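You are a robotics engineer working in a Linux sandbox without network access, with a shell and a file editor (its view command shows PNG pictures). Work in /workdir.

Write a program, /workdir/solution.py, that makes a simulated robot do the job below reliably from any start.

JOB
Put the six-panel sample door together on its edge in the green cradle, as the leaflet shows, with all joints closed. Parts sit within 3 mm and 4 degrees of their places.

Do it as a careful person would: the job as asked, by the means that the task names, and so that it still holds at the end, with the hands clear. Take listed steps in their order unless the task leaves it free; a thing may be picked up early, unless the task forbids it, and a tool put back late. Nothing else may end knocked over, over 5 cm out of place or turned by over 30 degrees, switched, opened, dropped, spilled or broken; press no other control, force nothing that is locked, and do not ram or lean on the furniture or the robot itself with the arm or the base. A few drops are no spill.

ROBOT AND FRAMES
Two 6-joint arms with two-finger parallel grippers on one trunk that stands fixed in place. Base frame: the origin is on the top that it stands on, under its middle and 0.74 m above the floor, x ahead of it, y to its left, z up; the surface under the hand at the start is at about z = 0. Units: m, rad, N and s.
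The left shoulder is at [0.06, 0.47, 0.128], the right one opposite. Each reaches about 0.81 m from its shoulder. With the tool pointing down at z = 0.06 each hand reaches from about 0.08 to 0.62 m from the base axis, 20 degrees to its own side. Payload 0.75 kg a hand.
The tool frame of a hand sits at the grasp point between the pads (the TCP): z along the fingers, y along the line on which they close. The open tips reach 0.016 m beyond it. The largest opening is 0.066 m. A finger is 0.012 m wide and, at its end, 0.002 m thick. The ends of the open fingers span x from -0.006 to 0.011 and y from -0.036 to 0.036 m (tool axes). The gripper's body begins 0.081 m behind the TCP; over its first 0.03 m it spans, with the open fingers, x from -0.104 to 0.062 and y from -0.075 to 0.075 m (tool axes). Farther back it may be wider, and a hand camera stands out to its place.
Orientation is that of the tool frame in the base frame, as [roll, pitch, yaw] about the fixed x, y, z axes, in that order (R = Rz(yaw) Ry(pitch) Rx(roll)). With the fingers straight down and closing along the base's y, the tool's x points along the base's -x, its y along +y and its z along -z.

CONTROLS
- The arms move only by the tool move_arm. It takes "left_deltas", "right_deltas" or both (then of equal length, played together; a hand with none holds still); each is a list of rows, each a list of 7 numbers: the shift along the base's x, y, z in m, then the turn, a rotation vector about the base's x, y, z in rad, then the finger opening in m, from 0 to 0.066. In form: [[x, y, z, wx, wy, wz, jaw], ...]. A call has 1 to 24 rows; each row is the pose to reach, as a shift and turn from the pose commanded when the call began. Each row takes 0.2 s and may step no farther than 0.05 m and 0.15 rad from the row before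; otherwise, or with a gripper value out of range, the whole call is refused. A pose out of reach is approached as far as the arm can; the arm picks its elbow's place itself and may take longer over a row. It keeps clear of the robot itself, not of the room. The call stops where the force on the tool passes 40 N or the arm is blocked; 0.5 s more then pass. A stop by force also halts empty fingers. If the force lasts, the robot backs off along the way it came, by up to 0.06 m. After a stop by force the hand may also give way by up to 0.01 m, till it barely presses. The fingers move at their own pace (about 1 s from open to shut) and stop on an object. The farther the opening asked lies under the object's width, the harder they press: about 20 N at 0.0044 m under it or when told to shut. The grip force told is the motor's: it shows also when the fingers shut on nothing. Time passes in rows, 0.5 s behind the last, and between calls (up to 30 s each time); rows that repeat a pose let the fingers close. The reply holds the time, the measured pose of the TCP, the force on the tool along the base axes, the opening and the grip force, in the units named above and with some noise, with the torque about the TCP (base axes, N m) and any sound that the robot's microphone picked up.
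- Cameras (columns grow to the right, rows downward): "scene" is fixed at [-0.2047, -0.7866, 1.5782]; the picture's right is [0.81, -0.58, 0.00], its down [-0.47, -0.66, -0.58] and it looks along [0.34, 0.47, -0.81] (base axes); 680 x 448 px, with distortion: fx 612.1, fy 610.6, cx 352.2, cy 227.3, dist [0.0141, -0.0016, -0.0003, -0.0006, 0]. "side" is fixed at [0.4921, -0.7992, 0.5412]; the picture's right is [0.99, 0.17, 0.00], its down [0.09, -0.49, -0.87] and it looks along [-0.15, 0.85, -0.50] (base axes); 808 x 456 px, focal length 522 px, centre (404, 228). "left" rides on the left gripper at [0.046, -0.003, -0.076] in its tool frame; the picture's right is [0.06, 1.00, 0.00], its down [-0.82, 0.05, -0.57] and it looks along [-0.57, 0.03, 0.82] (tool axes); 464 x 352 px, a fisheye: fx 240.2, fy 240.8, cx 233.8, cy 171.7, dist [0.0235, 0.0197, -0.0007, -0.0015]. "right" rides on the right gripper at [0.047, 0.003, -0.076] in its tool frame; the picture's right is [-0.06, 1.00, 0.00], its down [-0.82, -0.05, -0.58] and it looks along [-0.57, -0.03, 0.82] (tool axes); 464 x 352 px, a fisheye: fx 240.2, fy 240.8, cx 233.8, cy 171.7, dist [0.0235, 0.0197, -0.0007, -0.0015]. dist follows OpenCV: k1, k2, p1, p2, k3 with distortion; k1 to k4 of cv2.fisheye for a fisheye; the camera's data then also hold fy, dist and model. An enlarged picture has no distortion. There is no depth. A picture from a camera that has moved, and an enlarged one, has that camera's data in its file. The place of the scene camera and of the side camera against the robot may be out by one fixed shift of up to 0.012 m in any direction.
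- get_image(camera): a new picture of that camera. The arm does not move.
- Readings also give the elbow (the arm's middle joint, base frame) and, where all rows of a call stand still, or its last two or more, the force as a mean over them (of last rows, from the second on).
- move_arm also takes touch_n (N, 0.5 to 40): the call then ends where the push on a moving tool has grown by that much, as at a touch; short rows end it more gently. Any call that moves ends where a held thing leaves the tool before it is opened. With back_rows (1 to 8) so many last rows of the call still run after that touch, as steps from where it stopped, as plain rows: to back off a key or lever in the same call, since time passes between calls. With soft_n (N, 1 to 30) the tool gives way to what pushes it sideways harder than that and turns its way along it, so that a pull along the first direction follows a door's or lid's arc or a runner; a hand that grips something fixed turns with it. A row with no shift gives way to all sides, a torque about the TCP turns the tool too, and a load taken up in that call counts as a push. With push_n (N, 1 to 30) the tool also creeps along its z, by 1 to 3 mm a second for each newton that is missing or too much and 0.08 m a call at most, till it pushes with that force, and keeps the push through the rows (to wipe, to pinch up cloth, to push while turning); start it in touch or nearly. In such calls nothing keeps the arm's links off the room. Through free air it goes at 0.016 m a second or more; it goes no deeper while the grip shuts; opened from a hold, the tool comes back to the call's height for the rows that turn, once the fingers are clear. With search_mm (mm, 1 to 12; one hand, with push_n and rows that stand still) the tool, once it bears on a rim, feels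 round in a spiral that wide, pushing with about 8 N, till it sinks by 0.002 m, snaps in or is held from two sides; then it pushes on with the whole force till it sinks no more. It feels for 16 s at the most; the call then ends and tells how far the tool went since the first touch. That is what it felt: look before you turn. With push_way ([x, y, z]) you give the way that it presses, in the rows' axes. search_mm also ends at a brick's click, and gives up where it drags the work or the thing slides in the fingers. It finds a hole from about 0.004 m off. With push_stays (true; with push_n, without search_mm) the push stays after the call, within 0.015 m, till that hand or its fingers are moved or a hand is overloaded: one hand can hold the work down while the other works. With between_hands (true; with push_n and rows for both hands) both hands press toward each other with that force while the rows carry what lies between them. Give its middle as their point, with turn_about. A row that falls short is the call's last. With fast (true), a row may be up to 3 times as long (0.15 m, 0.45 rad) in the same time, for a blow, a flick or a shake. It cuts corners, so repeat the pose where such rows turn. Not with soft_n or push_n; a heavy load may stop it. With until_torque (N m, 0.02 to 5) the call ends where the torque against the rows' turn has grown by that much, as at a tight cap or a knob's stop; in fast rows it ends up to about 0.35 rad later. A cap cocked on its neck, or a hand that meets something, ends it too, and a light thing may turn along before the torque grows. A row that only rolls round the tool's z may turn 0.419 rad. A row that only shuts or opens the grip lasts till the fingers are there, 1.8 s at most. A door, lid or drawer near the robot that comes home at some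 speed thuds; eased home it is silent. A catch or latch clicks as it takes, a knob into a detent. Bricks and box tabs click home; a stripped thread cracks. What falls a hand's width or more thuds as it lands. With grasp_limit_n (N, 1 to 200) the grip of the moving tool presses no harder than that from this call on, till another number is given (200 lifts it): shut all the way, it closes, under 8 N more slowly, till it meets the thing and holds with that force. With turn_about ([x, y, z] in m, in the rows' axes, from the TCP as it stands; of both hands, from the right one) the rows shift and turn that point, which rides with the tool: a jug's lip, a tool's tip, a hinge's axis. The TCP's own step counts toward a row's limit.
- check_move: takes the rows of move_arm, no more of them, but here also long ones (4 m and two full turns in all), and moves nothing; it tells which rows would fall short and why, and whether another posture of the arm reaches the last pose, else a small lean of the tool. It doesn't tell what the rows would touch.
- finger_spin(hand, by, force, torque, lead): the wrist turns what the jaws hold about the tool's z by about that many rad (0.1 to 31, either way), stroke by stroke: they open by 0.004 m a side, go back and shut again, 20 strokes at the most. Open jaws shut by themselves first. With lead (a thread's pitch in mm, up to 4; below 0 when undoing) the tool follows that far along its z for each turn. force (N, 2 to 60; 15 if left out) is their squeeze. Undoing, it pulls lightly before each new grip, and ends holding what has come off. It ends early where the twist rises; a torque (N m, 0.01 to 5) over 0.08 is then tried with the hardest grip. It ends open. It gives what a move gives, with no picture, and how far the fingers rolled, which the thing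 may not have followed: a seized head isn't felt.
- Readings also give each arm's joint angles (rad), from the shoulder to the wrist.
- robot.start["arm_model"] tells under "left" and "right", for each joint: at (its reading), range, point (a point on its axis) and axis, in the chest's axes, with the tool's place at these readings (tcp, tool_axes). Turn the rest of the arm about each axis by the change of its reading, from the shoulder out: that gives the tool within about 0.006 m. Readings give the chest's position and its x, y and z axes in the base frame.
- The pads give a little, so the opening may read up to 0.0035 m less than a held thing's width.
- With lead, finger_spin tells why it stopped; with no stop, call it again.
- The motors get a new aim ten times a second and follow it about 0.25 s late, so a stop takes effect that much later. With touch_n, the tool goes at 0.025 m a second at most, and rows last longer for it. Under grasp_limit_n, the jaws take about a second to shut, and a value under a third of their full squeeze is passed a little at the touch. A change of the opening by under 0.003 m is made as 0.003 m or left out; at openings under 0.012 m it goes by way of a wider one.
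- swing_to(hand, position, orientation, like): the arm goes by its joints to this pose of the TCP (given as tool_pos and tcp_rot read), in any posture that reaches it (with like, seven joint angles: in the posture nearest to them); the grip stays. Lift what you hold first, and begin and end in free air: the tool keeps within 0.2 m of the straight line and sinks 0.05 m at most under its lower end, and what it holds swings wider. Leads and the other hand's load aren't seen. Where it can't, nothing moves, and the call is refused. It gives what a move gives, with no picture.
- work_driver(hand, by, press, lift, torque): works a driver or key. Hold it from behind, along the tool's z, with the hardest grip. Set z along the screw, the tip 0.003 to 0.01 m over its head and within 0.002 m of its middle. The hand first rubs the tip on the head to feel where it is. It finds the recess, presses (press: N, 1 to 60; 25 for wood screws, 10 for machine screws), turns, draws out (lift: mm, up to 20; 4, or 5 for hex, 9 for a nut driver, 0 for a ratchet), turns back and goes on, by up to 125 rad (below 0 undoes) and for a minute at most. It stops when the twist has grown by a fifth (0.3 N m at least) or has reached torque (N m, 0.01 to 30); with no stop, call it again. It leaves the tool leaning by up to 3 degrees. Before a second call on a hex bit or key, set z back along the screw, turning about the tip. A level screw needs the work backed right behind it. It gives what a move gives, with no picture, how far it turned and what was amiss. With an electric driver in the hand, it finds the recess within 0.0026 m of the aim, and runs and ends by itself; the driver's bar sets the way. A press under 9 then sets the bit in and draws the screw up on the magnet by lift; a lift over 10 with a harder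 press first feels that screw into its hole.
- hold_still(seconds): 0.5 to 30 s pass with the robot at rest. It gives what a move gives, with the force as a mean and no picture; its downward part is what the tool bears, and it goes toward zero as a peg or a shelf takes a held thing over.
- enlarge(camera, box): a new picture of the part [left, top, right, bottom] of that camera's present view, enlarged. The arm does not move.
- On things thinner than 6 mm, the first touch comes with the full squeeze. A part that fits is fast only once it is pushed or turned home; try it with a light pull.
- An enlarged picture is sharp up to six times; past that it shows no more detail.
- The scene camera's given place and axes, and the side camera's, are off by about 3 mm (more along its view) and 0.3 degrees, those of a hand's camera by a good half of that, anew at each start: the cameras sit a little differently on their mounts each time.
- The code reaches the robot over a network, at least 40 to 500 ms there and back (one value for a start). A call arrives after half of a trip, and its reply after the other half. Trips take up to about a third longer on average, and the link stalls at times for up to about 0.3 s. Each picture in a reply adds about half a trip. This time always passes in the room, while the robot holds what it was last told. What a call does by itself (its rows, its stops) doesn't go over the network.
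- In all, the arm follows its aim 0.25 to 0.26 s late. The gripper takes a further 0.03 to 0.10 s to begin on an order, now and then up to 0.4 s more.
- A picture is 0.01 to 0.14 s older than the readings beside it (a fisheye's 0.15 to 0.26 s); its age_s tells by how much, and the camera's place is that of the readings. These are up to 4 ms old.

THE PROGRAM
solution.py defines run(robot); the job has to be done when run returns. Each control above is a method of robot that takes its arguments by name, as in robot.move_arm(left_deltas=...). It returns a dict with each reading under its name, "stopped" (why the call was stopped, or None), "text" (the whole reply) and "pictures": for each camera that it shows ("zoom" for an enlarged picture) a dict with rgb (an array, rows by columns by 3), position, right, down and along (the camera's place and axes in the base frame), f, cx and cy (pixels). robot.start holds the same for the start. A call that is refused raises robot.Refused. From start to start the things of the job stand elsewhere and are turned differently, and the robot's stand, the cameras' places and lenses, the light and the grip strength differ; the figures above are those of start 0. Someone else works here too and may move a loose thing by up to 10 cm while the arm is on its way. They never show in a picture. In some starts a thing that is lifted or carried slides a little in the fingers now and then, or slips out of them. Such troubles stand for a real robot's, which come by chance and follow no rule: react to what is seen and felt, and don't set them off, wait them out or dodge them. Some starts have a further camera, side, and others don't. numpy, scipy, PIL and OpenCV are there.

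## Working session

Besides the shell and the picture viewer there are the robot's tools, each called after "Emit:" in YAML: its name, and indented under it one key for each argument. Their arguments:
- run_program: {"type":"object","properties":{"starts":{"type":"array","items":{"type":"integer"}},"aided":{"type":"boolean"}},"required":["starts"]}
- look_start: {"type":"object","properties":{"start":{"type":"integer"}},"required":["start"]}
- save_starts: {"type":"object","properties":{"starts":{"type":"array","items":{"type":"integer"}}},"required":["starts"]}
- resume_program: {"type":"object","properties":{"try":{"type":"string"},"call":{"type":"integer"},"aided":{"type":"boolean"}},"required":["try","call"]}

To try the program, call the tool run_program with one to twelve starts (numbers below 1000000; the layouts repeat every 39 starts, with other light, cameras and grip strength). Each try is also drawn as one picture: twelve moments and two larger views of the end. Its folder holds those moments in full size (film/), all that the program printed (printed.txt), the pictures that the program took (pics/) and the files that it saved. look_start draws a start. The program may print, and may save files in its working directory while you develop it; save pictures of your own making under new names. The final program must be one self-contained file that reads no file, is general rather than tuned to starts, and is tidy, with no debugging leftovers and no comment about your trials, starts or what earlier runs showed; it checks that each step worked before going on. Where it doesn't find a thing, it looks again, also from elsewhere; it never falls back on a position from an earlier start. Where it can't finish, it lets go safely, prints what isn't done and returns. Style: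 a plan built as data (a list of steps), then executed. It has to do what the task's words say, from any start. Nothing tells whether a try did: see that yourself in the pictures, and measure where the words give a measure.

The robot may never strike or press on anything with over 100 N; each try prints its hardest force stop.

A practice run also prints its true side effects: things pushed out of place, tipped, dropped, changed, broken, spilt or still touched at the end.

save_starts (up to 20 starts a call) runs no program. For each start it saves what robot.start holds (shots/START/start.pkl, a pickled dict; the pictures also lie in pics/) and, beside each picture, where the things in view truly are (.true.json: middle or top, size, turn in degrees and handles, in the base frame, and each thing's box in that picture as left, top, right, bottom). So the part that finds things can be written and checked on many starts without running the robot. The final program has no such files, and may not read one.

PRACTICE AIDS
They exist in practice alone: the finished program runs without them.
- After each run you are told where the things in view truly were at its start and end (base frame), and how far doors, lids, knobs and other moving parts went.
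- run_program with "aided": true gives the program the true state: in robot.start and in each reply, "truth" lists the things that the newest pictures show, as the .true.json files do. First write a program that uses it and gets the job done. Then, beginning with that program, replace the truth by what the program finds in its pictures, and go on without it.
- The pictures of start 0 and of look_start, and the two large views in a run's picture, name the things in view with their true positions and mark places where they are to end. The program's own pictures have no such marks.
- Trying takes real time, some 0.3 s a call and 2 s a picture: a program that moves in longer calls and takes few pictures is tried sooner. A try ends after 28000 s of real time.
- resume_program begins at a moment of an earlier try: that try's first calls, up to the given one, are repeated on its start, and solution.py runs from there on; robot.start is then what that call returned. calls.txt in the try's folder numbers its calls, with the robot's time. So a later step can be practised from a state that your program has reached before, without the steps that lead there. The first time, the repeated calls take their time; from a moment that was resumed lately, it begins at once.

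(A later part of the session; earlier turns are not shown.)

```bash
cd /workdir; cat src/50_arm.py src/60_space.py src/70_search.py
```

```text
# ---------------------------------------------------------------- moving an arm

PLAY = np.array([4.0, 9.5, 5.5, 2.5, 1.2, 3.5]) * 1e-3      # friction stops a joint this far short of its aim
USUAL_SAG = np.array([0, -10, -9, 0, -2, 0]) * 1e-3
STIFFNESS = np.array([43, 265, 227, 10.4, 37, 10.4])        # N m per rad
WIDE = 0.066
WHOLE_VIEW = (72, 10, 392, 260)


class Arm:
    """Moves one arm by its readings, making up for sag and friction, and takes its camera's pictures."""

    def __init__(self, robot, belief, hand):
        self.robot, self.belief, self.hand, self.chain = robot, belief, hand, belief.chain[hand]
        self.sag = USUAL_SAG            # how far each joint has to be aimed beyond its place to bear the weight
        self.command = self.chain.tool(self.angles + self.sag)
        self.jaw = WIDE
        self.fisheye = {key: value for key, value in robot.start["pictures"][hand].items() if key != "rgb"}

    @property
    def angles(self):
        return self.belief.angles[self.hand]

    @property
    def tool(self):
        return self.belief.tool(self.hand)

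    @property
    def opening(self):
        return self.belief.opening[self.hand]

    def send(self, aims, **options):
        """Plays rows of commanded tool poses. Tells why the robot stopped, if it did."""
        for first in range(0, len(aims), 24):
            rows = [[*map(float, gap(aim, self.command)), float(self.jaw)] for aim in aims[first:first + 24]]
            reply = self.robot.move_arm(**{self.hand + "_deltas": rows}, **options)
            self.command = aims[first + len(rows) - 1]
            for hand in HANDS:
                self.belief.note_tool(hand, read_tool(reply, hand))
            self.belief.opening[self.hand] = reply[self.hand + "_gripper_width"]
            if reply["stopped"]:
                self.command = read_tool(reply, self.hand)
                if "held thing" in reply["stopped"] and self.belief.held_by(self.hand):
                    raise Lost(self.belief.held_by(self.hand))
                return reply["stopped"]
        return None

    def follow(self, path, pace=1.0, free=True, extra=0.0, **options):
        """Drives the readings through these joint angles. In free air the sag is learnt from where they end."""
        start = self.angles
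        path = np.vstack([start, path])
        way = np.sign(np.diff(path, axis=0)) * np.minimum(np.abs(path[1:] - start) / 1.2e-3, 1)
        aims = path + self.sag + np.vstack([way[:1], way]) * PLAY + extra
        if pace < 1:        # take up the play first, so that all joints start together
            rows = np.vstack([self.paced(np.array([self.chain.solve(self.command)[0], aims[0]]), 1)[:-1],
                              self.paced(aims, pace)])
        else:
            rows = self.paced(np.vstack([self.chain.solve(self.command)[0], aims[1:]]), pace)
        rows = np.vstack([rows, aims[-1], path[-1] + self.sag])       # at last the joints relax, or they would creep on
        stopped = self.send(self.chain.tool(rows), **options)
        if free and not stopped:
            lag, gone = aims[-1] - self.angles, self.angles - start
            seen = np.where(gone * way[-1] > 1.5e-3, lag - way[-1] * PLAY, np.clip(self.sag, lag - PLAY, lag + PLAY))
            self.sag = self.sag + np.clip(seen - self.sag, -0.012, 0.012) * (0.9 if np.abs(gone).max() > 0.1 else 0.6)
        return stopped

    def pressing(self, point, force):
        """How far the joints have to be aimed beyond their places for the tool to press like this."""
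        twists = self.chain.twists(self.angles + self.belief.error(self.hand, Belief.OFFSETS))
        return twists.T @ np.r_[force, np.cross(point, force)] / STIFFNESS

    def paced(self, aims, pace):
        """Rows along a path of joint angles, with a gentle start and end."""
        fine = np.vstack([np.linspace(a, b, 6)[1:] for a, b in zip(aims, aims[1:])] + [aims[-1:]])
        fine = np.vstack([aims[:1], fine])
        tools = self.chain.tool(fine)
        turns = Rotation.from_matrix(tools[1:, :3, :3] @ tools[:-1, :3, :3].transpose(0, 2, 1)).magnitude()
        steps = np.max([np.linalg.norm(np.diff(tools[:, :3, 3], axis=0), axis=1) / 0.042, turns / 0.135,
                        np.abs(np.diff(fine, axis=0)).max(1) / 0.18], axis=0)
        along = np.r_[0, np.cumsum(steps / pace + 1e-9)]
        count = int(np.ceil(along[-1] + 0.6))
        speed = np.ones(count)
        speed[[0, -1]] = 0.7
        marks = np.r_[np.cumsum(speed) / speed.sum(), 1] * along[-1]
        return np.array([np.interp(marks, along, column) for column in fine.T]).T

    def line(self, goal):
        """The readings along a straight line to a true pose of the tool."""
        start = self.tool
        way = gap(goal, start)
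        count = 1 + int(max(np.linalg.norm(way[:3]) / 0.008, np.linalg.norm(way[3:]) / 0.05))
        return self.belief.solve(self.hand, np.array([moved(start, way * (i + 1) / count) for i in range(count)]))[0]

    def slide(self, goal, pace=0.4, **options):
        return self.follow(self.line(goal), pace, **options)

    def settle(self, goal, within, focus=np.eye(4), tries=3):
        """Brings a frame that rides with the tool to within these shifts and turns (base axes) of its goal."""
        for attempt in range(tries + 1):
            miss = gap(goal @ focus, self.tool @ focus) / within
            size = np.linalg.norm(miss)
            if size < 1 or attempt == tries:
                return size
            twists = self.chain.twists(self.angles + self.belief.error(self.hand, Belief.OFFSETS))
            gain = adjoint(pose(-(self.tool @ focus)[:3, 3])) @ twists / within[:, None]
            reluctance = np.diag(PLAY / 5e-5 / size)        # sticky joints are moved least
            step = np.linalg.solve(gain.T @ gain + reluctance ** 2, gain.T @ miss)
            if self.follow([self.angles + step], 0.4):
                return np.inf

    def set_jaw(self, opening):
        self.jaw = float(np.clip(opening, 0, WIDE))
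        return self.send([self.command])

    def picture(self, points=None):
        """A picture of the whole view, or enlarged on some points in the base frame."""
        box = WHOLE_VIEW
        if points is not None:
            pixels = lens_pixels(self.fisheye, carry(inverse(self.belief.camera(self.hand)), points))
            middle = np.clip((pixels.min(0) + pixels.max(0)) / 2, 40, [424, 312])
            half = np.clip(np.ptp(pixels, axis=0).max() / 2 + 8, 38, 150)
            box = np.clip(np.r_[middle - half, middle + half], 0, [464, 352] * 2)
        return Picture(self.hand, self.robot.enlarge(camera=self.hand, box=[int(edge) for edge in box])["pictures"]["zoom"])


# ---------------------------------------------------------------- free space, routes and viewpoints

def other(hand):
    return HANDS[1 - HANDS.index(hand)]


class Space:
    """What one arm has to keep clear of."""

    def __init__(self, belief, hand, without=(), also=(), other_arm=True):
        self.belief, self.hand = belief, hand
        groups = [STAND, WALLS.at(pose(belief.corner)), *also]
        groups += [FOOT.at(pose(chain.shoulder)) for chain in belief.chain.values()]
        groups += [thing.shape.boxes.at(belief.frame(thing)) for thing in belief.things
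                   if thing not in without and thing.holder != hand and (other_arm or not thing.holder)]
        if other_arm:
            groups.append(self.body(other(hand), belief.angles[other(hand)], belief.opening[other(hand)]))
        self.boxes = Boxes.join(groups)

    def body(self, hand, angles, opening, load=None):
        """An arm's boxes at some readings; the load's boxes are given in the tool's axes."""
        upper, fore, tool = self.belief.links(hand, angles)
        gripper = hand_boxes(opening) if load is None else Boxes.join([hand_boxes(opening), load])
        return Boxes.join([UPPER_ARM.boxes.at(upper), FOREARM.boxes.at(fore), gripper.at(tool)])

    def avoid(self, hand, postures):
        """Keeps clear of the other arm in these postures too."""
        bodies = [self.body(hand, angles, self.belief.opening[hand]) for angles in postures]
        self.boxes = Boxes.join([self.boxes] + bodies)

    def clearance(self, angles, opening, load=None):
        return self.body(self.hand, angles, opening, load).clearance(self.boxes)

    def present(self, angles):
        """The clearance with the jaws and the load as they are now."""
        held = self.belief.held_by(self.hand)
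        return self.clearance(angles, self.belief.opening[self.hand], held and held.shape.boxes.at(held.frame))

    def stopovers(self, ends):
        """Postures that a route may lead through: above its ends, drawn back from them, and at random."""
        belief, random = self.belief, self.belief.random
        inward = belief.chain[self.hand].shoulder * [1, 1, 0]
        tools = [shifted(tool, up * EZ + back * unit(inward - tool[:3, 3] * [1, 1, 0]) - out * tool[:3, 2])
                 for tool in belief.tool(self.hand, ends)
                 for up, back, out in itertools.product((0, 0.05, 0.11, 0.19), (0, 0.1), (0, 0.06))][1:]
        angles, strain = belief.solve(self.hand, np.array(tools))
        share = random.random((120, 6))
        scattered = share * ends[0] + (1 - share) * ends[1] + random.normal(0, 0.3, (120, 6)) - [0, 0.2, 0, 0, 0, 0]
        angles = np.vstack([angles[np.isfinite(strain)], scattered])
        return angles[np.isfinite(belief.solve(self.hand, belief.tool(self.hand, angles))[1]) & (angles[:, 4] > 0.25)]

    def route(self, goal, margin=0.025):
        """Corners of a free way through joint space, from a road map whose edges are checked as needed."""
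        ends = np.array([self.belief.angles[self.hand], goal])
        allowed = self.present(ends) - 1.5 * MM
        nodes = self.stopovers(ends)
        nodes = np.vstack([ends, nodes[self.present(nodes) > np.minimum(margin, allowed.max() + 0.01)]])
        lengths = np.linalg.norm((nodes[:, None] - nodes) * [1, 1, 1, 0.5, 0.6, 0.4], axis=2) + 0.2
        checked = set()
        for _ in range(400):
            far, before = dijkstra(lengths, indices=0, return_predecessors=True)
            if not np.isfinite(far[1]):
                break
            way = [1]
            while way[0]:
                way.insert(0, before[way[0]])
            for a, b in set(zip(way, way[1:])) - checked:
                path = np.linspace(nodes[a], nodes[b], 3 + int(np.abs(nodes[a] - nodes[b]).max() / 0.035))
                need = (allowed + 0.04 * np.linalg.norm(path[:, None] - ends, axis=2)).min(1)
                if (self.present(path) < np.minimum(margin, need)).any():
                    lengths[a, b] = lengths[b, a] = np.inf
                    break
                checked.add((a, b))
            else:
                return nodes[way[1:]]
        if margin > 0.015:
            return self.route(goal, 0.012)
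        raise NoWay(f"the {self.hand} arm has no free way")

    def viewpoints(self, points, way, within=25, far=(0.17, 0.30)):
        """Postures, the best first, in which the camera sees these points, looking about this way."""
        belief, random, count = self.belief, self.belief.random, 1500
        aside = random.normal(0, within * DEG, (count, 3))
        along = unit(unit(np.asarray(way, float)) + aside)
        distance = random.uniform(*far, count)
        side = unit(np.cross(along, random.normal(size=(count, 3))))
        tools = np.tile(np.eye(4), (count, 1, 1))
        tools[:, :3, :3] = np.stack([np.cross(side, along), side, along], axis=2) @ turn(12 * DEG * EY)
        lens = belief.lens(self.hand)[:3, 3]
        eyes = points.mean(0) - distance[:, None] * along
        tools[:, :3, 3] = eyes - tools[:, :3, :3] @ lens
        angles, cost = belief.solve(self.hand, tools)
        cost += 0.5 * (aside ** 2).sum(1) / (within * DEG) ** 2 + 10 * distance
        cost += 0.4 * np.linalg.norm(angles - belief.angles[self.hand], axis=1)
        best = np.argsort(cost)[:min(200, np.isfinite(cost).sum())]
        best = best[self.present(angles[best]) > 0.028][:25] if len(best) else best
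        bodies = [(thing.shape, belief.frame(thing)) for thing in belief.things]
        bodies += belief.robot_bodies(other(self.hand), False)
        for index in best:
            depth = cast_scene(bodies, eyes[index], points - eyes[index])[0]
            cost[index] += 6 * np.mean((1 - depth) * distance[index] > 0.025)
        return angles[best[np.argsort(cost[best])]]


# ---------------------------------------------------------------- finding things on the table

CELL = 3 * MM
MAP_X, MAP_Y = np.arange(-0.03, 0.86, CELL), np.arange(-0.70, 0.70, CELL)
HALF_TURNS = [np.eye(4), spin(EZ, 180), spin(EX, 180), spin(EY, 180)]
ALIKE = {"stile": HALF_TURNS[:2], "end rail": HALF_TURNS[::2]}      # turns that change nothing; all four if not listed
FLAT, UPRIGHT = [spin(EX, -90)], [np.eye(4)]
RESTING = {"stile": FLAT + UPRIGHT + [spin(EX, 180)], "rail": FLAT + [spin(EY, 90), spin(EY, -90)],
           "muntin": UPRIGHT + FLAT, "panel": FLAT}


def family(kind):
    return kind.split()[-1]


def alike(kind):
    return ALIKE.get(kind, HALF_TURNS)


class View:
    """A picture kept with the readings that go with it, and what its colours suggest."""

    def __init__(self, belief, picture):
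        self.picture, self.angles, self.opening = picture, dict(belief.angles), dict(belief.opening)
        logs = np.log(cv2.resize(picture.rgb, None, fx=0.5, fy=0.5, interpolation=cv2.INTER_AREA))
        self.lit = (logs.max(2) > np.log(62)).astype(np.float32)
        grey = (self.lit > 0) & (np.abs(logs[..., 0] - logs[..., 2]) < 0.35) & (logs[..., 1] < logs[..., ::2].mean(2))
        red, green, blue = np.moveaxis(logs - np.median(logs[grey] if grey.any() else logs[0], axis=0), 2, 0)
        glare = ramp(logs[..., 0], np.log(240), np.log(252))
        self.signs = {"wood": ramp(red - blue + 0.15 * glare, 0.3, 0.5) * ramp(red - green + 0.25 * glare, 0.06, 0.14),
                      "green": ramp(green - (red + blue) / 2, 0.13, 0.22),
                      "paper": ramp(red + 2 * (red - blue), 0.1, 0.4) * ramp(blue, -0.05, 0.05),
                      "wall": np.clip(green - (red + blue) / 2, 0, 0.1)}

    def recall(self, belief):
        """Sets a belief's arms to where they were when the picture was taken."""
        belief.set_arms(self.angles, self.opening)
        return belief


def ramp(value, low, high):
    return np.clip((value - low) / (high - low), 0, 1)


class Search:
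    """Finds what some views show and the belief does not hold yet."""

    def __init__(self, belief, views):
        self.belief, self.views = belief, views

    def review(self):
        """Takes all views in again."""
        angles, opening = dict(self.belief.angles), self.belief.opening
        for view in self.views:
            view.recall(self.belief).see(view.picture)
        self.belief.set_arms(angles, opening)

    def chart(self, sign, height):
        """A map of how much the views show a sign at some height where no known body hides the spot."""
        cells = np.stack([*np.meshgrid(MAP_X, MAP_Y, indexing="ij"), np.full((len(MAP_X), len(MAP_Y)), height)], 2)
        total, weight = np.zeros((2, *cells.shape[:2]))
        for view in self.views:
            then, picture = view.recall(self.belief.copy()), view.picture
            camera = then.camera(picture.hand)
            pixels = np.stack(np.meshgrid(*[np.arange(2, size, 5) for size in picture.size]), 2)
            rays = picture.rays(pixels.reshape(-1, 2)) @ camera[:3, :3].T
            bare = cast_scene(then.bodies(picture.hand), camera[:3, 3], rays)[1].reshape(pixels.shape[:2]) < 0
            bare = cv2.resize(cv2.erode(bare.astype(np.float32), np.ones((3, 3))), view.lit.shape[::-1]) * view.lit
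            local = carry(inverse(camera), cells)
            local[..., 2] = np.maximum(local[..., 2], 1e-4)
            where = np.clip(picture.project(local) / 2 - 0.25, -9, 999).astype(np.float32)
            worth = cv2.remap(bare, where, None, cv2.INTER_LINEAR)
            worth *= (camera[2, 3] * 0.3 / ((cells - camera[:3, 3]) ** 2).sum(2)) ** 2
            total += worth * cv2.remap(view.signs[sign], where, None, cv2.INTER_LINEAR)
            weight += worth
        return (total / (weight + 0.01)).astype(np.float32), weight

    @staticmethod
    def match(chart, inside, around, yaws):
        """The best place for boxes inside which a map is high and around which it is low: (score, pose)."""
        reach = int(np.linalg.norm(np.abs(around.frames[:, :2, 3]) + around.half.max(1)[:, None], axis=1).max() / CELL) + 2
        best = (-1.0, np.eye(4))
        for yaw in yaws:
            masks = np.zeros((2, 2 * reach + 1, 2 * reach + 1), np.uint8)
            for mask, boxes in zip(masks, (inside, around)):
                for frame, half in zip(boxes.frames, boxes.half):
                    corners = carry(spin(EZ, yaw) @ frame, block(*half))[:, 1::-1] / CELL + reach
                    cv2.fillConvexPoly(mask, cv2.convexHull(np.round(corners * 16).astype(np.int32)), 1, shift=4)
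            masks[1][masks[0] > 0] = 0
            scores = cv2.filter2D(chart, -1, masks[0] / masks[0].sum() - masks[1] / masks[1].sum(),
                                  borderType=cv2.BORDER_CONSTANT)
            i, j = np.unravel_index(scores.argmax(), scores.shape)
            if scores[i, j] > best[0]:
                best = (scores[i, j], pose([MAP_X[i], MAP_Y[j], 0]) @ spin(EZ, yaw))
        return best

    def footprint(self, chart, kind, resting=np.eye(4), step=5):
        """The best match of a kind of thing that rests on the table this way up: (score, pose)."""
        shape = SHAPES[kind]
        resting = shifted(resting, -carry(resting, shape.corners)[:, 2].min() * EZ)
        boxes = shape.boxes.at(resting)
        score, frame = self.match(chart, Boxes(boxes.frames, boxes.half + 2 * MM),
                                  Boxes(boxes.frames, boxes.half + 14 * MM), np.arange(0, 180, step))
        return score, frame @ resting

    @staticmethod
    def wipe(chart, kind, frame):
        corners = carry(frame, SHAPES[kind].corners + np.sign(SHAPES[kind].corners) * 5 * MM)
        cells = np.round((corners[:, 1::-1] - [MAP_Y[0], MAP_X[0]]) / CELL).astype(np.int32)
        cv2.fillConvexPoly(chart, cv2.convexHull(cells), 0)

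    def best_views(self, point, count):
        def size(view):
            camera = view.recall(self.belief.copy()).camera(view.picture.hand)
            local = carry(inverse(camera), point)
            share = view.picture.project(local) / view.picture.size
            inside = local[2] > 0 and 0.03 < share.min() and share.max() < 0.97
            return inside * (1 if share[1] < 0.5 else 0.6) / np.linalg.norm(local)
        return sorted(self.views, key=size, reverse=True)[:count]

    def choose(self, guesses, count=4):
        """Adds the guess that the views bear out best. A guess lists things as (kind, pose, doubt)."""
        views, best = self.best_views(guesses[0][0][1][:3, 3], count), None
        for guess in guesses:
            trial, evidence = self.belief.copy(), 0.0
            things = [trial.add(*entry) for entry in guess]
            wanted = [trial.things.index(thing) for thing in things]
            for view in views:
                fit = view.recall(trial).fit(view.picture, wanted)
                if fit and max(fit.support.values(), default=0) > 0.4:
                    trial.apply(fit.change)
                    trial.cov = fit.cov
            for view in views:
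                fit = view.recall(trial).fit(view.picture, wanted)
                evidence += fit.score - np.where(fit.edges.mixed, 0.25, 0.14).sum() if fit else 0
            if best is None or evidence > best[0]:
                best = (evidence, [(thing.kind, thing.frame, entry[2]) for thing, entry in zip(things, guess)])
        return [self.belief.add(*entry) for entry in best[1]] if best[0] > 0 else []

    def cradle(self):
        score, frame = self.footprint(self.chart("green", 0.012)[0], "cradle", step=3)
        if score > 0.2:
            if frame[1, 0] > 0:     # its x points to the right
                frame = frame @ spin(EZ, 180)
            self.belief.add("cradle", frame, spread((15, 15, 0.1), (0.03, 0.03, 4)))

    def leaflet(self):
        chart = self.chart("paper", 0.002)[0]
        score, frame = self.match(chart, Boxes.around([block(208, (0, 10), 1)]),
                                  Boxes.around([block(225, (-14, 10), 1)]), np.arange(-150, -29, 2))
        if score > 0.2:
            self.belief.add("leaflet", frame @ pose([0, 0.097, 0]), spread((6, 10, 1), (1, 0.3, 1.5)))

    def walls(self):
        chart, weight = self.chart("wall", 0.0)
        for axis, marks, low in ((0, MAP_X, 0.72), (1, MAP_Y, 0.56)):
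            profile = (chart * weight).sum(1 - axis) / (weight.sum(1 - axis) + 1e-6)
            rise = np.convolve(profile, [1] * 4 + [0] + [-1] * 4, "same") / 4 * (marks > low)
            if rise.max() > 0.01:
                self.belief.corner[axis] = marks[rise.argmax()] - 3 * MM

    def rests(self, chart):
        """Finds the panel rests and what stands in each of their slots."""
        def filled(frame, kinds):
            return [(kind, frame @ pose([0, slot * MM, 0.042]), spread((4, 4, 0.3), (2, 0.3, 3)))
                    for kind, slot in zip(kinds, SLOTS)] + [("rest", frame, spread((4, 4, 0.1), (0.1, 0.1, 3)))]

        while self.lacking(["rest"]):
            score, frame = self.footprint(chart, "rest")
            if score < 0.4:
                return
            self.wipe(chart, "rest", frame)
            self.choose([filled(frame @ spin(EZ, yaw), np.roll(["small panel", "large panel", "large panel"], small))
                         for yaw in (0, 90) for small in range(3)])

    def parts(self, chart, kinds, any_way_up):
        """Finds the lacking parts of these kinds, which are much the same in size, and wipes them off the map."""
        untried = chart.copy()
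        doubt = spread((4, 4, 5), (8, 8, 6)) if any_way_up else spread((3, 3, 0.1), (0.1, 0.1, 4))
        for _ in range(8):
            if not self.lacking(kinds):
                return
            found = [self.footprint(untried, kinds[0], resting, 2 if kinds[0] == "stile" else 6)
                     for resting in RESTING[family(kinds[0])][:None if any_way_up else 1]]
            best, place = max(found, key=lambda match: match[0])
            if best < 0.4:
                return
            for thing in self.choose([[(kind, frame, doubt)] for score, frame in found if score > 0.6 * best
                                      for kind in self.lacking(kinds)]):
                self.wipe(chart, thing.kind, thing.frame)
            self.wipe(untried, kinds[0], place)

    def lacking(self, kinds):
        return [kind for kind in kinds if sum(thing.kind == kind for thing in self.belief.things) < STOCK[kind]]

    def everything(self, any_way_up=False):
        """Looks for all that is lacking, the large things first."""
        for kind, find in (("cradle", self.cradle), ("leaflet", self.leaflet)):
            if self.lacking([kind]):
                find()
                self.review()
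        if self.lacking(["rest"]):
            self.rests(self.chart("wood", 0.011)[0])
        for group in ([["stile"], ["end rail", "middle rail"]],
                      [["large panel"], ["long muntin"], ["small panel"], ["short muntin"]]):
            if self.lacking(sum(group, [])):
                chart = self.chart("wood", 0.011)[0]
                for kinds in group:
                    self.parts(chart, kinds, any_way_up)
                self.review()
        return self.lacking(STOCK)


STOCK = {"cradle": 1, "leaflet": 1, "rest": 2, "stile": 2, "end rail": 2, "middle rail": 2,
         "long muntin": 2, "short muntin": 1, "large panel": 4, "small panel": 2}
```

```bash
cd /workdir; cat src/80_plan.py src/85_steps.py src/90_bench.py
```

```text
# ---------------------------------------------------------------- grips and hand-overs

JAW_ROOM = 12 * MM                      # jaws open by this much more than a part is wide
BACK = 0.045                            # a hand comes in and leaves along its axis by this much
HAND_OVER_COST = 4.0
GRIP = np.dtype([("frame", float, (4, 4)), ("width", float), ("cost", float)])

# The flat faces of a part (half sizes, mm), how far from its middle it may be held, and the axes that jaws close along.
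FACES = {"stile": ((200, 10, 16), 30, (1, 2)),
         "end rail": ((18, 10, 63), 50, (0, 1)), "middle rail": ((16, 10, 63), 50, (0, 1)),
         "long muntin": ((51.5, 10, 12), 40, (1, 2)), "short muntin": ((27.5, 10, 12), 40, (1, 2)),
         "large panel": ((40.5, 7, 14), 40, (1,)), "small panel": ((16.5, 7, 14), 40, (1,))}


@functools.cache
def all_grips(kind):
    """Poses of the tool in a part's axes. It costs to hold with little of the pads or far from the middle."""
    half, lever, axes = FACES[kind]
    half, grips = np.array(half) * MM, []
    pad = np.array(list(itertools.product(np.linspace(-6, 6, 5), [0], np.linspace(-8, 8, 7)))) * MM
    for axis in axes:
        closing, first = np.eye(3)[axis], np.eye(3)[axis - 1]
        reach = np.minimum(half - 5 * MM, lever * MM) * (1 - closing)
        spots = np.unique(list(itertools.product(*np.linspace(-reach, reach, 5).T)), axis=0)
        for angle, side in itertools.product(range(0, 360, 10), (1, -1)):
            approach = turn(closing * angle * DEG) @ first
            tool = np.c_[np.cross(side * closing, approach), side * closing, approach]
            bare = (np.abs(spots[:, None] + pad @ tool.T) > half).any(2).mean(1)
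            costs = 4 * bare + (np.linalg.norm(spots, axis=1) / (lever * MM)) ** 2
            grips += [(pose(spot - tool @ PAD, tool), 2 * half[axis], cost) for spot, cost in zip(spots, costs)]
    grips = np.array(grips, GRIP).view(np.recarray)
    return grips[Boxes.join([PALM.boxes, LENS.boxes]).at(grips.frame).clearance(SHAPES[kind].boxes) > 10 * MM]


def present_grip(part):
    frame = inverse(part.frame)
    width = 2 * FACES[part.kind][0][np.abs(frame[:3, 1]).argmax()] * MM
    return np.array([(frame, width, 0)], GRIP).view(np.recarray)


def priced(grips, costs):
    """Those of the grips that are possible, with more costs added."""
    grips = grips.copy()
    grips.cost += costs
    return grips[np.isfinite(grips.cost)]


def tightness(clearance, least):
    return np.where(clearance > least, 2 * np.exp((least - np.maximum(clearance, least)) / (2.5 * MM)), np.inf)


def drawn_back(tools, by=BACK):
    return tools @ pose(-by * EZ)


@dataclass
class Choice:
    """How to hold a part and, if it has to change hands, where and with which grip the other hand takes it."""
    cost: float
    hand: str = None
    grip: np.record = None
    meeting: np.ndarray = None
    next_grip: np.record = None


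class Planner:
    """Finds the cheapest way to get a part to a goal that it enters from above, past some gates."""

    def __init__(self, belief, part, goal, gates):
        self.belief, self.part, self.goal, self.gates = belief, part, goal, gates
        self.space = {hand: Space(belief, hand, [part], other_arm=False) for hand in HANDS}
        self.onward = functools.cache(self.onward)

    def reach(self, hand, tools, widths):
        """The strain and the clearance of a hand at some poses, be it open or shut on the part."""
        angles, strain = self.belief.solve(hand, tools)
        clearance = np.full(len(tools), -1.0)
        for width in np.unique(widths):
            chosen = np.isfinite(strain) & (widths == width)
            if chosen.any():
                clearance[chosen] = np.minimum(*[self.space[hand].clearance(angles[chosen], width + room)
                                                 for room in (0, JAW_ROOM)])
        return strain, clearance

    def picks(self, hand):
        """The grips with which a hand can take the part from where it lies and lift it."""
        grips, frame = all_grips(self.part.kind), self.part.frame
        strain, clearance = self.reach(hand, frame @ grips.frame, grips.width)
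        grips = priced(grips, np.where(clearance > 2.2 * MM, strain, np.inf))
        for up, back, least in ((6 * MM, 0, 2 * MM), (0, BACK, 6 * MM), (BACK, 0, 6 * MM)):
            strain, clearance = self.reach(hand, drawn_back(shifted(frame, up * EZ) @ grips.frame, back), grips.width)
            grips = priced(grips, 0.2 * strain + tightness(clearance, least))
        return grips

    def fits(self, hand, frames, widths, margin=3 * MM):
        """For each grip the cost of fitting the part with it, and how high above its goal the hand must let go."""
        costs, let_go = np.zeros(len(frames)), np.full(len(frames), np.inf)
        going = np.arange(len(frames))
        entered = max(self.gates.min() - 0.014, 0)
        for rise in np.r_[self.gates.max() + 0.03, np.linspace(entered, 0, 1 + int(np.ceil(entered / 0.004)))]:
            strain, clearance = self.reach(hand, shifted(self.goal, rise * EZ) @ frames[going], widths[going])
            if rise >= entered:
                costs[going] += 0.7 * strain + 0.5 * tightness(clearance, margin)
            going = going[clearance > margin]
            let_go[going] = rise
        return costs + let_go / 0.02 + (let_go / 0.025) ** 2, let_go

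    def best_fits(self, hand, grips, margin=3 * MM):
        """For each grip the least cost of fitting the part, the half turn that gives it, and the height to let go at."""
        turns = np.array(alike(self.part.kind))
        costs, let_go = np.moveaxis([self.fits(hand, turned @ grips.frame, grips.width, margin) for turned in turns], 1, 0)
        best = costs.argmin(0), np.arange(len(grips))
        return costs[best], turns[best[0]], let_go[best]

    def some(self, grips, count):
        """Cheap grips of several sorts."""
        return grips[np.argsort(grips.cost - 0.6 * self.belief.random.gumbel(size=len(grips)))[:count]]

    def onward(self, hand, hand_overs):
        """Grips of a hand, with the cost of fitting the part after so many hand-overs."""
        grips = all_grips(self.part.kind)
        if hand_overs:
            grips = self.some(grips, 60)
            return priced(grips, self.meetings(hand, grips, self.onward(other(hand), hand_overs - 1))[0].min((0, 2), initial=np.inf))
        grips = self.some(priced(grips, self.fits(hand, grips.frame, grips.width)[0]), 24)
        twins = [np.rec.fromarrays([turned @ grips.frame, grips.width, grips.cost], GRIP) for turned in alike(self.part.kind)]
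        return np.concatenate(twins).view(np.recarray)

    def meetings(self, giver, held, taken):
        """The cost of a hand-over and all that follows it, for each pose of the part and each pair of grips."""
        random, count = self.belief.random, 1200
        poses = np.tile(np.eye(4), (count, 1, 1))
        poses[:, :3, :3] = Rotation.from_quat(random.normal(size=(count, 4))).as_matrix()
        poses[:, :3, 3] = random.uniform([0.2, -0.08, 0.17], [0.38, 0.08, 0.33], (count, 3))
        poses = poses[self.part.shape.boxes.at(poses).clearance(self.space[giver].boxes) > 0.035]
        strains = []
        for hand, grips in ((giver, held), (other(giver), taken)):
            tools = poses[:, None] @ grips.frame
            strain = self.belief.solve(hand, tools)[1] + self.belief.solve(hand, drawn_back(tools))[1]
            strains.append((0.5 * strain + 2 * np.maximum(tools[..., 2, 2] + 0.3, 0)).astype(np.float32))
        room = np.zeros((len(held), len(taken)))
        for (i, grip), width in itertools.product(enumerate(held), np.unique(taken.width)):
            chosen = taken.width == width
            room[i, chosen] = hand_boxes(width + JAW_ROOM).at(taken.frame[chosen]).clearance(
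                hand_boxes(grip.width + JAW_ROOM).at(grip.frame))
        pairs = HAND_OVER_COST + tightness(room / 2, 3.5 * MM) + taken.cost
        return strains[0][:, :, None] + strains[1][:, None] + pairs.astype(np.float32), poses

    def can_meet(self, giver, meeting, held, taken):
        bodies = []
        for hand, grip in ((giver, held), (other(giver), taken)):
            angles = self.belief.solve(hand, np.array([meeting @ grip.frame, drawn_back(meeting @ grip.frame)]))[0]
            if self.space[hand].clearance(angles, grip.width + JAW_ROOM).min() < 0.025:
                return False
            bodies.append([self.space[hand].body(hand, at, grip.width + JAW_ROOM) for at in angles])
        return min(a.clearance(b)[0] for a, b in itertools.product(*bodies)) > 7 * MM

    def choose(self, hand, grips, best, margin=3 * MM):
        """The best choice among these grips of a hand, if it beats the best so far."""
        if not len(grips):
            return best
        many = self.some(grips, 200)
        costs = many.cost + self.best_fits(hand, many, margin)[0]
        if costs.min() < best.cost:
            best = Choice(costs.min(), hand, many[costs.argmin()])
        for hand_overs in (1, 2):
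            if best.cost < grips.cost.min() + (HAND_OVER_COST + 2) * hand_overs + 2:
                break
            held, taken = self.some(grips, 40), self.onward(other(hand), hand_overs - 1)
            costs, poses = self.meetings(hand, held, taken)
            costs += held.cost[:, None].astype(np.float32)
            for _ in range(60 if costs.size else 0):
                m, i, j = np.unravel_index(costs.argmin(), costs.shape)
                if costs[m, i, j] >= best.cost:
                    break
                if self.can_meet(hand, poses[m], held[i], taken[j]):
                    best = Choice(costs[m, i, j], hand, held[i], poses[m], taken[j])
                costs[m] = np.inf
        return best


# ---------------------------------------------------------------- the leaflet's steps

@dataclass
class Gate:
    """Where a part may catch on its way down into the door."""
    height: float           # above its place
    axis: int               # of the door, along which it has to be in line
    play: float


@dataclass
class Step:
    name: str
    kind: str
    place: np.ndarray       # in the cradle's axes
    gates: list             # from the top down
    mates: tuple            # the steps whose parts guide it in


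def leaflet_steps():
    along, through = 0, 1
    steps = []

    def add(name, kind, x, z, gates, mates=(), turned=np.eye(4)):
        gates = [Gate(height * MM, axis, play * MM) for height, axis, play in gates]
        steps.append(Step(name, kind, pose([x * MM, 0, z * MM]) @ turned, gates, tuple(mates)))

    rails = {"left end rail": -END_RAIL_X, "left middle rail": -MIDDLE_RAIL_X,
             "right middle rail": MIDDLE_RAIL_X, "right end rail": END_RAIL_X}
    bays = list(zip(("left", "middle", "right"), (-BAY_X, 0, BAY_X), itertools.pairwise(rails)))
    tenon = [(20, through, 2.0), (13, along, 1.4)]
    end_tenon = [(20, along, 2.2)] + tenon

    add("bottom stile", "stile", 0, 28, [(21, through, 2.8), (18, along, 3.0)])
    for name, x in rails.items():
        kind = name.split(maxsplit=1)[1]
        add(name, kind, x, 107, end_tenon if kind == "end rail" else tenon, ["bottom stile"], spin(EZ, 180 * (x > 0)))
    for bay, x, mates in bays:
        add(f"lower {bay} panel", "large panel" if x else "small panel", x, 69.5,
            [(152.5, along, 3.0), (132.5, through, 1.8)], mates)
    for bay, x, mates in bays:
        add(f"{bay} muntin", "long muntin" if x else "short muntin", x, 107,
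            [(88, along, 3.5), (75, along, 0.7), (68.3, through, 2.0)], mates)
    for bay, x, mates in bays:
        add(f"upper {bay} panel", "large panel" if x else "small panel", x, 144.5,
            [(77.5, along, 3.0), (57.5, through, 1.8)], mates)
    add("top stile", "stile", 0, 186, end_tenon, rails, spin(EX, 180))
    return steps


PLAN = leaflet_steps()


# ---------------------------------------------------------------- getting about and looking

UNSEEN = Boxes.around([block((100, 800), 600, (0, 80)), block((460, 800), 400, (0, 130)),
                       block((520, 800), 400, (0, 270))])       # kept clear of until the table has been seen
DOWNWARD = np.diag([-1.0, 1.0, -1.0])


class Bench:
    """Both arms, the belief, and the parts that are in the door so far."""

    def __init__(self, robot):
        self.belief = Belief(robot.start)
        self.arms = {hand: Arm(robot, self.belief, hand) for hand in HANDS}
        self.placed = {}
        self.unseen = [UNSEEN]

    @property
    def door(self):
        return next(thing for thing in self.belief.things if thing.kind == "cradle")

    def goal(self, step):
        """A step's place, shifted as far as the parts that guide it in stand off theirs."""
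        goal = self.door.frame @ step.place
        shifts = [np.zeros(3)] * (not step.mates)
        for mate in (self.placed[name] for name in step.mates):
            meant = self.door.frame @ mate.place
            joint = carry(inverse(meant), goal[:3, 3] + step.gates[-1].height * EZ)
            joint = np.clip(joint, mate.shape.low, mate.shape.high)
            shifts.append(carry(mate.frame, joint) - carry(meant, joint))
        return shifted(goal, np.mean(shifts, axis=0) * [1, 1, 0])

    def planner(self, step, part):
        return Planner(self.belief, part, self.goal(step), np.array([gate.height for gate in step.gates]))

    def space(self, hand, **options):
        return Space(self.belief, hand, also=self.unseen, **options)

    def nearer_hand(self, point):
        return min(HANDS, key=lambda hand: np.linalg.norm(self.belief.chain[hand].shoulder - point))

    def go(self, hand, angles):
        arm = self.arms[hand]
        corners = np.vstack([arm.angles, self.space(hand).route(angles)])
        stopped = arm.follow(np.vstack([np.linspace(a, b, 12)[1:] for a, b in itertools.pairwise(corners)]))
        if stopped:
            raise Trouble(f"the {hand} arm was stopped on its way: {stopped}")

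    def go_to(self, hand, tool):
        self.go(hand, self.belief.solve(hand, tool)[0])

    def park(self, hand):
        """Takes a hand out of the other's way."""
        side = 1 if hand == "left" else -1
        tools = [pose([x, side * y, z], DOWNWARD) for x in (0.36, 0.42) for y in (0.33, 0.39) for z in (0.2, 0.25)]
        angles, strain = self.belief.solve(hand, np.array(tools))
        best = angles[np.argmin(strain - 200 * self.space(hand, other_arm=False).present(angles))]
        if np.abs(best - self.arms[hand].angles).max() > 0.3:
            self.go(hand, best)

    def withdraw(self, hand):
        """Draws an open hand straight away from what is near it: back, upward or in between."""
        arm, space = self.arms[hand], self.space(hand)

        def merit(goal):
            path = arm.line(goal)
            clearance = space.present(path)
            strain = self.belief.solve(hand, goal)[1]
            return clearance.min() * 10 + clearance[-1] - min(strain, 50) * MM

        ways = unit(np.array([-arm.tool[:3, 2] * back + EZ * (1 - back) for back in (0, 0.4, 0.6, 1)]))
        arm.slide(max((shifted(arm.tool, way * far) for way in ways for far in (0.03, 0.065, 0.11)), key=merit), 0.5,
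                  free=False)

    def face(self, hand, points, way, space=None, **options):
        """Brings a hand's camera to see some points. Tells whether it could."""
        for angles in (space or self.space(hand)).viewpoints(points, way, **options)[:3]:
            try:
                self.go(hand, angles)
                return True
            except NoWay:
                continue
        return False

    def face_door(self, hand, points, slant=0.25, space=None):
        """Brings a hand's camera before the door, looking at a slant toward the other arm's side."""
        way = self.door.frame[:3, 1] + [0, -slant * np.sign(self.belief.chain[hand].shoulder[1]), -0.45]
        return any(self.face(hand, points, way, space, within=within, far=(0.18, far))
                   for within, far in ((13, 0.32), (25, 0.38), (40, 0.45)))

    def look(self, hand, points=None):
        """Takes in a new picture. A held part that it does not show where expected may have slid in the fingers."""
        picture = self.arms[hand].picture(points)
        support = self.belief.see(picture)
        slid = [thing for thing, share in support.items() if thing.holder and share < 0.55]
        for thing in slid:
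            self.belief.loosen_grip(thing, 5, 8)
        return self.belief.see(picture) if slid else support

    def look_at(self, hand, part):
        if self.look(hand).get(part, 1) < 0.45:
            raise Lost(part)

    def near_piece(self, part, hand, below=0.0):
        """Corners around a part, or around a stile's end on this hand's side, and so far below it."""
        frame, corners = self.belief.frame(part), part.shape.corners.copy()
        if part.kind == "stile":
            side = np.sign(frame[1, 0] * self.belief.chain[hand].shoulder[1])
            corners[:, 0] = side * (0.145 + 0.055 * np.sign(corners[:, 0]))
        points = carry(frame, corners)
        return np.vstack([points, np.maximum(points - below * EZ, [-9, -9, 0.015])])
```

```bash
cd /workdir; cat src/91_find.py src/92_take.py src/93_fit.py src/95_job.py
```

```text
# ---------------------------------------------------------------- looking for things

# Points of the table and the ways to look at them.
SURVEY = {"left": [((0.40, 0.05), (0.5, -0.6)), ((0.36, 0.10), (-0.25, -0.25)), ((0.17, 0.2), (-0.35, -0.3)),
                   ((0.32, 0.36), (-0.3, 0.35)), ((0.30, 0.45), (0.1, 0.5)), ((0.55, 0.45), (0.6, 0.3)),
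                   ((0.53, 0.17), (0.6, 0)), ((0.35, 0.3), (0, -0.6))],
          "right": [((0.40, 0), (0.5, 0.6)), ((0.33, -0.08), (-0.3, 0.25)), ((0.27, -0.33), (-0.3, -0.1)),
                    ((0.5, -0.3), (0.6, -0.1)), ((0.53, -0.1), (0.5, 0.1)), ((0.4, -0.28), (0, 0.6))]}


def take_views(bench, hand, sights):
    views = []
    for point, way in sights:
        if bench.face(hand, np.array([[*point, 0]]), [*way, -1], within=8, far=(0.28, 0.36)):
            views.append(View(bench.belief, bench.arms[hand].picture()))
    bench.park(hand)
    return views


def survey(bench):
    """Looks the table over until everything is found."""
    bench.park("right")
    for attempt in range(3):
        aside = bench.belief.random.normal(0, 0.03 * attempt, 2)
        views = [view for hand in HANDS
                 for view in take_views(bench, hand, [(point + aside, way) for point, way in SURVEY[hand]])]
        search = Search(bench.belief, views)
        lacking = search.everything(any_way_up=bool(attempt or bench.placed))
        if bench.unseen and "cradle" not in lacking:
            search.walls()
        if not lacking:
            bench.unseen = []
            return
    raise Trouble("not found: " + ", ".join(lacking))


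def relocate(bench, part):
    """Forgets a part that is not where it was and looks for it, at first near there."""
    belief, near = bench.belief, bench.belief.frame(part)[:3, 3]
    hand = part.holder or bench.nearer_hand(near)
    belief.remove(part)
    bench.unseen = [Boxes.around([block(130, 130, (0, 80))]).at(pose(near * [1, 1, 0]))]
    bench.arms[hand].set_jaw(WIDE)
    bench.park(other(hand))
    views = take_views(bench, hand, [(near[:2], way) for way in ((0.35, 0), (-0.2, 0.3), (-0.2, -0.3))])
    if Search(belief, views).everything(any_way_up=True):
        survey(bench)
    bench.unseen = []


def stripes(bench, part, axis, side):
    """The greatest step in brightness across one side of a part; None if that side cannot be seen."""
    hand, length = bench.nearer_hand(part.frame[:3, 3]), np.eye(3)[2 - axis]
    middle = side * part.shape.high[axis] * np.eye(3)[axis]
    if part.kind == "stile":        # between its mortises
        middle += BAY_X * MM * EX * np.sign(part.frame[1, 0] * bench.belief.chain[hand].shoulder[1])
    patch = middle + (np.linspace(-25, 25, 25)[:, None, None] * length + np.linspace(-7, 7, 15)[:, None] * EY) * MM
    points = carry(part.frame, patch).reshape(-1, 3)
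    bench.park(other(hand))
    if not bench.face(hand, points[::31], unit(-side * part.frame[:3, axis] - EZ), within=12, far=(0.15, 0.22)):
        return None
    bench.look_at(hand, part)
    picture = bench.arms[hand].picture(points)
    local = carry(inverse(bench.belief.camera(hand)) @ part.frame, patch)
    profile = np.log(picture.colours(picture.project(local)).mean((0, 2)))
    steps = profile[2:] - profile[:-2]
    return np.abs(steps - np.median(steps)).max()


def find_groove(bench, part):
    """Makes sure on which side a part that has one groove has it."""
    axis, unclear = (2 if part.kind == "stile" else 0), 0.11
    here = stripes(bench, part, axis, 1) or unclear
    if here < 2 * unclear:
        there = stripes(bench, part, axis, -1) or unclear
        if there == here:
            raise Trouble(f"the groove of a {part.kind} cannot be seen")
        if there > here:
            bench.belief.turn_over(part, spin(EY, 180))
    part.groove_seen = True


# ---------------------------------------------------------------- taking parts

def choose_part(bench, step):
    """The part for a step that is easiest to fit, and how to take it."""
    best, chosen = Choice(np.inf), None
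    for part in bench.belief.things:
        if part.kind == step.kind and part.place is None:
            planner = bench.planner(step, part)
            for hand in HANDS:
                choice = planner.choose(hand, planner.picks(hand), best)
                if choice is not best:
                    best, chosen = choice, part
    if chosen is None:
        raise Trouble(f"no {step.kind} lies so that it can be taken and fitted")
    return chosen, best


def grasp(bench, hand, part, grip):
    """Closes in on a part by sight and shuts the jaws on it."""
    arm, belief = bench.arms[hand], bench.belief

    def target(back):
        return drawn_back(belief.frame(part) @ grip.frame, back)

    arm.set_jaw(WIDE)
    bench.go_to(hand, target(BACK + 0.02))
    belief.loosen_thing(part, spread((1.5, 1.5, 0.1), (0.1, 0.1, 1)))
    bench.look_at(hand, part)
    arm.set_jaw(grip.width + JAW_ROOM)
    try:
        arm.slide(target(0.028), 0.6)
        bench.look_at(hand, part)
        arm.settle(target(0.024), spread(2, 1.5), pose(PAD))
        arm.slide(target(0), 0.3, free=False)
        bench.look_at(hand, part)
        if np.linalg.norm(gap(target(0), arm.tool)[:3]) > 6 * MM:
            raise Lost(part)
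        arm.settle(target(0), spread(1.5, 1.5), pose(PAD), tries=2)
        arm.set_jaw(0)
        if abs(arm.opening - grip.width) > 3.5 * MM:
            raise Lost(part)
    except Lost:
        arm.set_jaw(grip.width + JAW_ROOM)
        arm.slide(drawn_back(arm.tool, BACK + 0.02), free=False)
        raise
    belief.note_grasp(part, hand)


def let_go(bench, hand):
    arm = bench.arms[hand]
    arm.set_jaw(arm.opening + JAW_ROOM)
    bench.withdraw(hand)


def check_held(bench, part):
    """Sees whether a part is still in the fingers, and how far it has slid there."""
    hand, belief = part.holder, bench.belief
    if bench.arms[hand].opening < 3 * MM:
        raise Lost(part)
    belief.loosen_grip(part, 1, 2)
    bench.look(hand)


def pick(bench, part, choice):
    arm = bench.arms[choice.hand]
    bench.park(other(choice.hand))
    grasp(bench, choice.hand, part, choice.grip)
    if arm.slide(shifted(arm.tool, BACK * EZ), free=False):
        raise Lost(part)
    check_held(bench, part)


def hand_over(bench, part, choice):
    giver, taker = part.holder, other(part.holder)
    bench.park(taker)
    bench.go_to(giver, choice.meeting @ inverse(part.frame))
    check_held(bench, part)
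    grasp(bench, taker, part, choice.next_grip)
    let_go(bench, giver)
    check_held(bench, part)
    bench.park(giver)


def bring_to_hand(bench, step, part):
    """Hands a part over until it is held so that it can be fitted."""
    for _ in range(4):
        choice = bench.planner(step, part).choose(part.holder, present_grip(part), Choice(np.inf), 1.5 * MM)
        if choice.hand is None:
            break
        if choice.meeting is None:
            return
        hand_over(bench, part, choice)
    raise Trouble(f"the {step.name} is not held so that it can be fitted")


# ---------------------------------------------------------------- fitting parts

class Aim:
    """Learns from hits and misses by how much the pictures mislead along the door's x and y."""
    ERRORS = np.linspace(-4, 4, 41) * MM

    def __init__(self):
        odds = np.exp(-0.5 * (self.ERRORS / (0.9 * MM)) ** 2) + 0.02
        self.odds = np.outer(odds, odds)

    def chances(self, gates, axis, offsets, blur):
        """For each error along an axis, the chance of passing some gates with these seen offsets."""
        play = min((gate.play for gate in gates if gate.axis == axis), default=1.0)
        return ndtr((play - np.abs(offsets[:, None] - self.ERRORS)) / blur)

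    def best(self, gates):
        x, y = (self.chances(gates, axis, self.ERRORS, 0.7 * MM) for axis in (0, 1))
        chances = x @ self.odds @ y.T
        return self.ERRORS[list(np.unravel_index(chances.argmax(), chances.shape))]

    def note(self, gates, offsets, passed):
        chances = np.outer(*(self.chances(gates, axis, offsets[:, axis], 0.5 * MM).min(0) for axis in (0, 1)))
        self.odds *= chances + 0.01 if passed else 1 - 0.85 * chances


class Fitting:
    """Lowers a held part into the door while the other hand's camera watches."""
    ABOVE = 0.03

    def __init__(self, bench, step, part):
        self.bench, self.belief, self.step, self.part = bench, bench.belief, step, part
        self.hand, self.watcher, self.arm = part.holder, other(part.holder), bench.arms[part.holder]
        self.turned = bench.planner(step, part).best_fits(self.hand, present_grip(part), 1.5 * MM)[1][0]
        self.axes = bench.door.frame[:3, :3]
        self.aim = Aim()

    def tool_at(self, rise, aside=(0, 0)):
        goal = shifted(self.bench.goal(self.step), self.axes @ [*aside, rise])
        return goal @ self.turned @ inverse(self.part.frame)

    def offsets(self):
        """How far both lower corners of the part are from their goals, in the door's axes."""
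        goal = self.bench.goal(self.step)
        corners = goal[:3, 3] + [[-1, 0, -1], [1, 0, -1]] * self.part.shape.high @ self.axes.T
        return (carry(self.belief.frame(self.part) @ inverse(goal @ self.turned), corners) - corners) @ self.axes

    def lowest(self):
        """How far down the hand can go with the part as it sits in the fingers now."""
        grip = present_grip(self.part)
        planner = self.bench.planner(self.step, self.part)
        return planner.fits(self.hand, self.turned @ grip.frame, grip.width, 1.5 * MM)[1][0]

    def observe(self):
        self.bench.look(self.watcher, self.bench.near_piece(self.part, self.watcher, 0.02))
        self.bench.look(self.hand)

    def press_to(self, rise, aside, pace):
        """Moves the part where it may touch the door. Gives the offsets that it has if it has not slipped."""
        self.arm.slide(self.tool_at(rise, aside), pace, free=False)
        offsets = self.offsets()
        self.belief.loosen_grip(self.part, 0.7, 2.5)
        for thing in self.bench.placed.values():
            if family(thing.kind) == "rail":
                foot = shifted(self.bench.door.frame @ thing.place, -SHOULDER * MM * EZ)
                self.belief.loosen_thing(thing, spread((0.15, 0.1, 0.05), (0.3, 0.3, 0.1)), foot)
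        self.observe()
        return offsets

    def approach(self):
        bench, top = self.bench, self.step.gates[0].height
        bench.park(self.watcher)
        bench.go_to(self.hand, self.tool_at(top + self.ABOVE))
        check_held(bench, self.part)
        postures = self.belief.solve(self.hand, np.array([self.tool_at(rise) for rise in (top, min(self.lowest(), top))]))[0]
        later = self.belief.copy()
        later.angles[self.hand] = postures[0]
        space = Space(later, self.watcher)
        space.avoid(self.hand, np.vstack([self.arm.angles, postures]))
        head_on = abs(self.belief.camera(self.hand)[:3, 2] @ self.axes[:, 1]) > 0.6
        points = bench.near_piece(self.part, self.watcher) - self.ABOVE * EZ
        points[:, 2] = points[:, 2].min() + np.where(points[:, 2] > points[:, 2].mean(), 0.02, -0.005)
        bench.face_door(self.watcher, points, 1.1 if head_on else 0.25, space)
        self.belief.loosen_grip(self.part, 1.5, 2)
        self.observe()
        self.arm.slide(self.tool_at(top + 0.01))
        self.observe()

    def stroke(self, gates):
        """Lines the part up above some gates and lowers it past them."""
        top, half = gates[0].height + 0.004, self.part.shape.high
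        tight = np.isin([0, 1], [gate.axis for gate in gates])
        aside = np.where(tight, self.aim.best(gates), self.offsets()[:, :2].mean(0))
        if self.offsets()[:, 2].min() < top - 0.003:
            self.press_to(top + 0.002, aside, 0.2)
        within = np.r_[np.where(tight, 0.9, 2)[::-1], 2, 1.1 / half[[0, 2, 0]]] * MM
        focus = inverse(self.tool_at(0)) @ pose(self.bench.goal(self.step)[:3, 3] - half[2] * EZ)
        self.arm.settle(self.tool_at(top, aside), np.minimum(within, 0.02), focus)
        offsets = self.press_to(gates[-1].height - 0.007, aside, 0.06)
        height = self.offsets()[:, 2].max()
        self.aim.note([gate for gate in gates if gate.height > height + 0.0025], offsets, True)
        if caught := [gate for gate in gates if gate.height <= height + 0.0025]:
            self.aim.note([gate for gate in caught if gate.height > caught[0].height - 0.004], offsets, False)

    def thread(self):
        for _ in range(16):
            ahead = [gate for gate in self.step.gates if gate.height <= self.offsets()[:, 2].max() + 0.0025]
            if not ahead:
                return
            if self.lowest() == np.inf:
                break
            self.stroke([gate for gate in ahead if gate.height > ahead[0].height - 0.008])
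        self.press_to(self.step.gates[0].height + self.ABOVE, (0, 0), 0.2)
        raise Trouble(f"the {self.step.name} does not go in")

    def run(self):
        self.approach()
        self.thread()
        self.press_to(min(self.lowest(), self.offsets()[:, 2].min()) or -0.004, self.offsets()[:, :2].mean(0), 0.15)
        self.belief.hand_to(self.part, None)
        self.part.place = self.step.place @ self.turned
        self.bench.placed[self.step.name] = self.part
        let_go(self.bench, self.hand)
        self.belief.put(self.part, self.bench.door, self.part.place, spread((0.7, 0.5, 1.5), (0.7, 1.2, 0.5)))
        self.bench.park(self.hand)


def is_seated(bench, part, hand):
    """Looks whether a part is down in its place; from another spot too, if the first picture leaves doubt."""
    for attempt in range(3):
        points = bench.near_piece(part, hand, 0.005)
        if attempt:
            bench.park(other(hand))
            bench.face_door(hand, points)
        if bench.look(hand, points).get(part, 0) > 0.6:
            corners = carry(inverse(bench.door.frame @ part.place) @ part.frame, part.shape.corners)
            if np.abs(corners - part.shape.corners)[:, 2].max() < 2.5 * MM:
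                return True
    return False


# ---------------------------------------------------------------- the job

def carry_out(bench, step):
    for _ in range(6):
        try:
            for part in bench.belief.things:
                if part.kind == step.kind in ALIKE and not part.groove_seen:
                    find_groove(bench, part)
            part, choice = choose_part(bench, step)
            pick(bench, part, choice)
            bring_to_hand(bench, step, part)
            fitting = Fitting(bench, step, part)
            fitting.run()
            if not is_seated(bench, part, fitting.watcher):
                raise Trouble(f"the {step.name} is not down in its place")
            return
        except Lost as lost:
            relocate(bench, lost.part)
    raise Trouble(f"the {step.name} was lost again and again")
```

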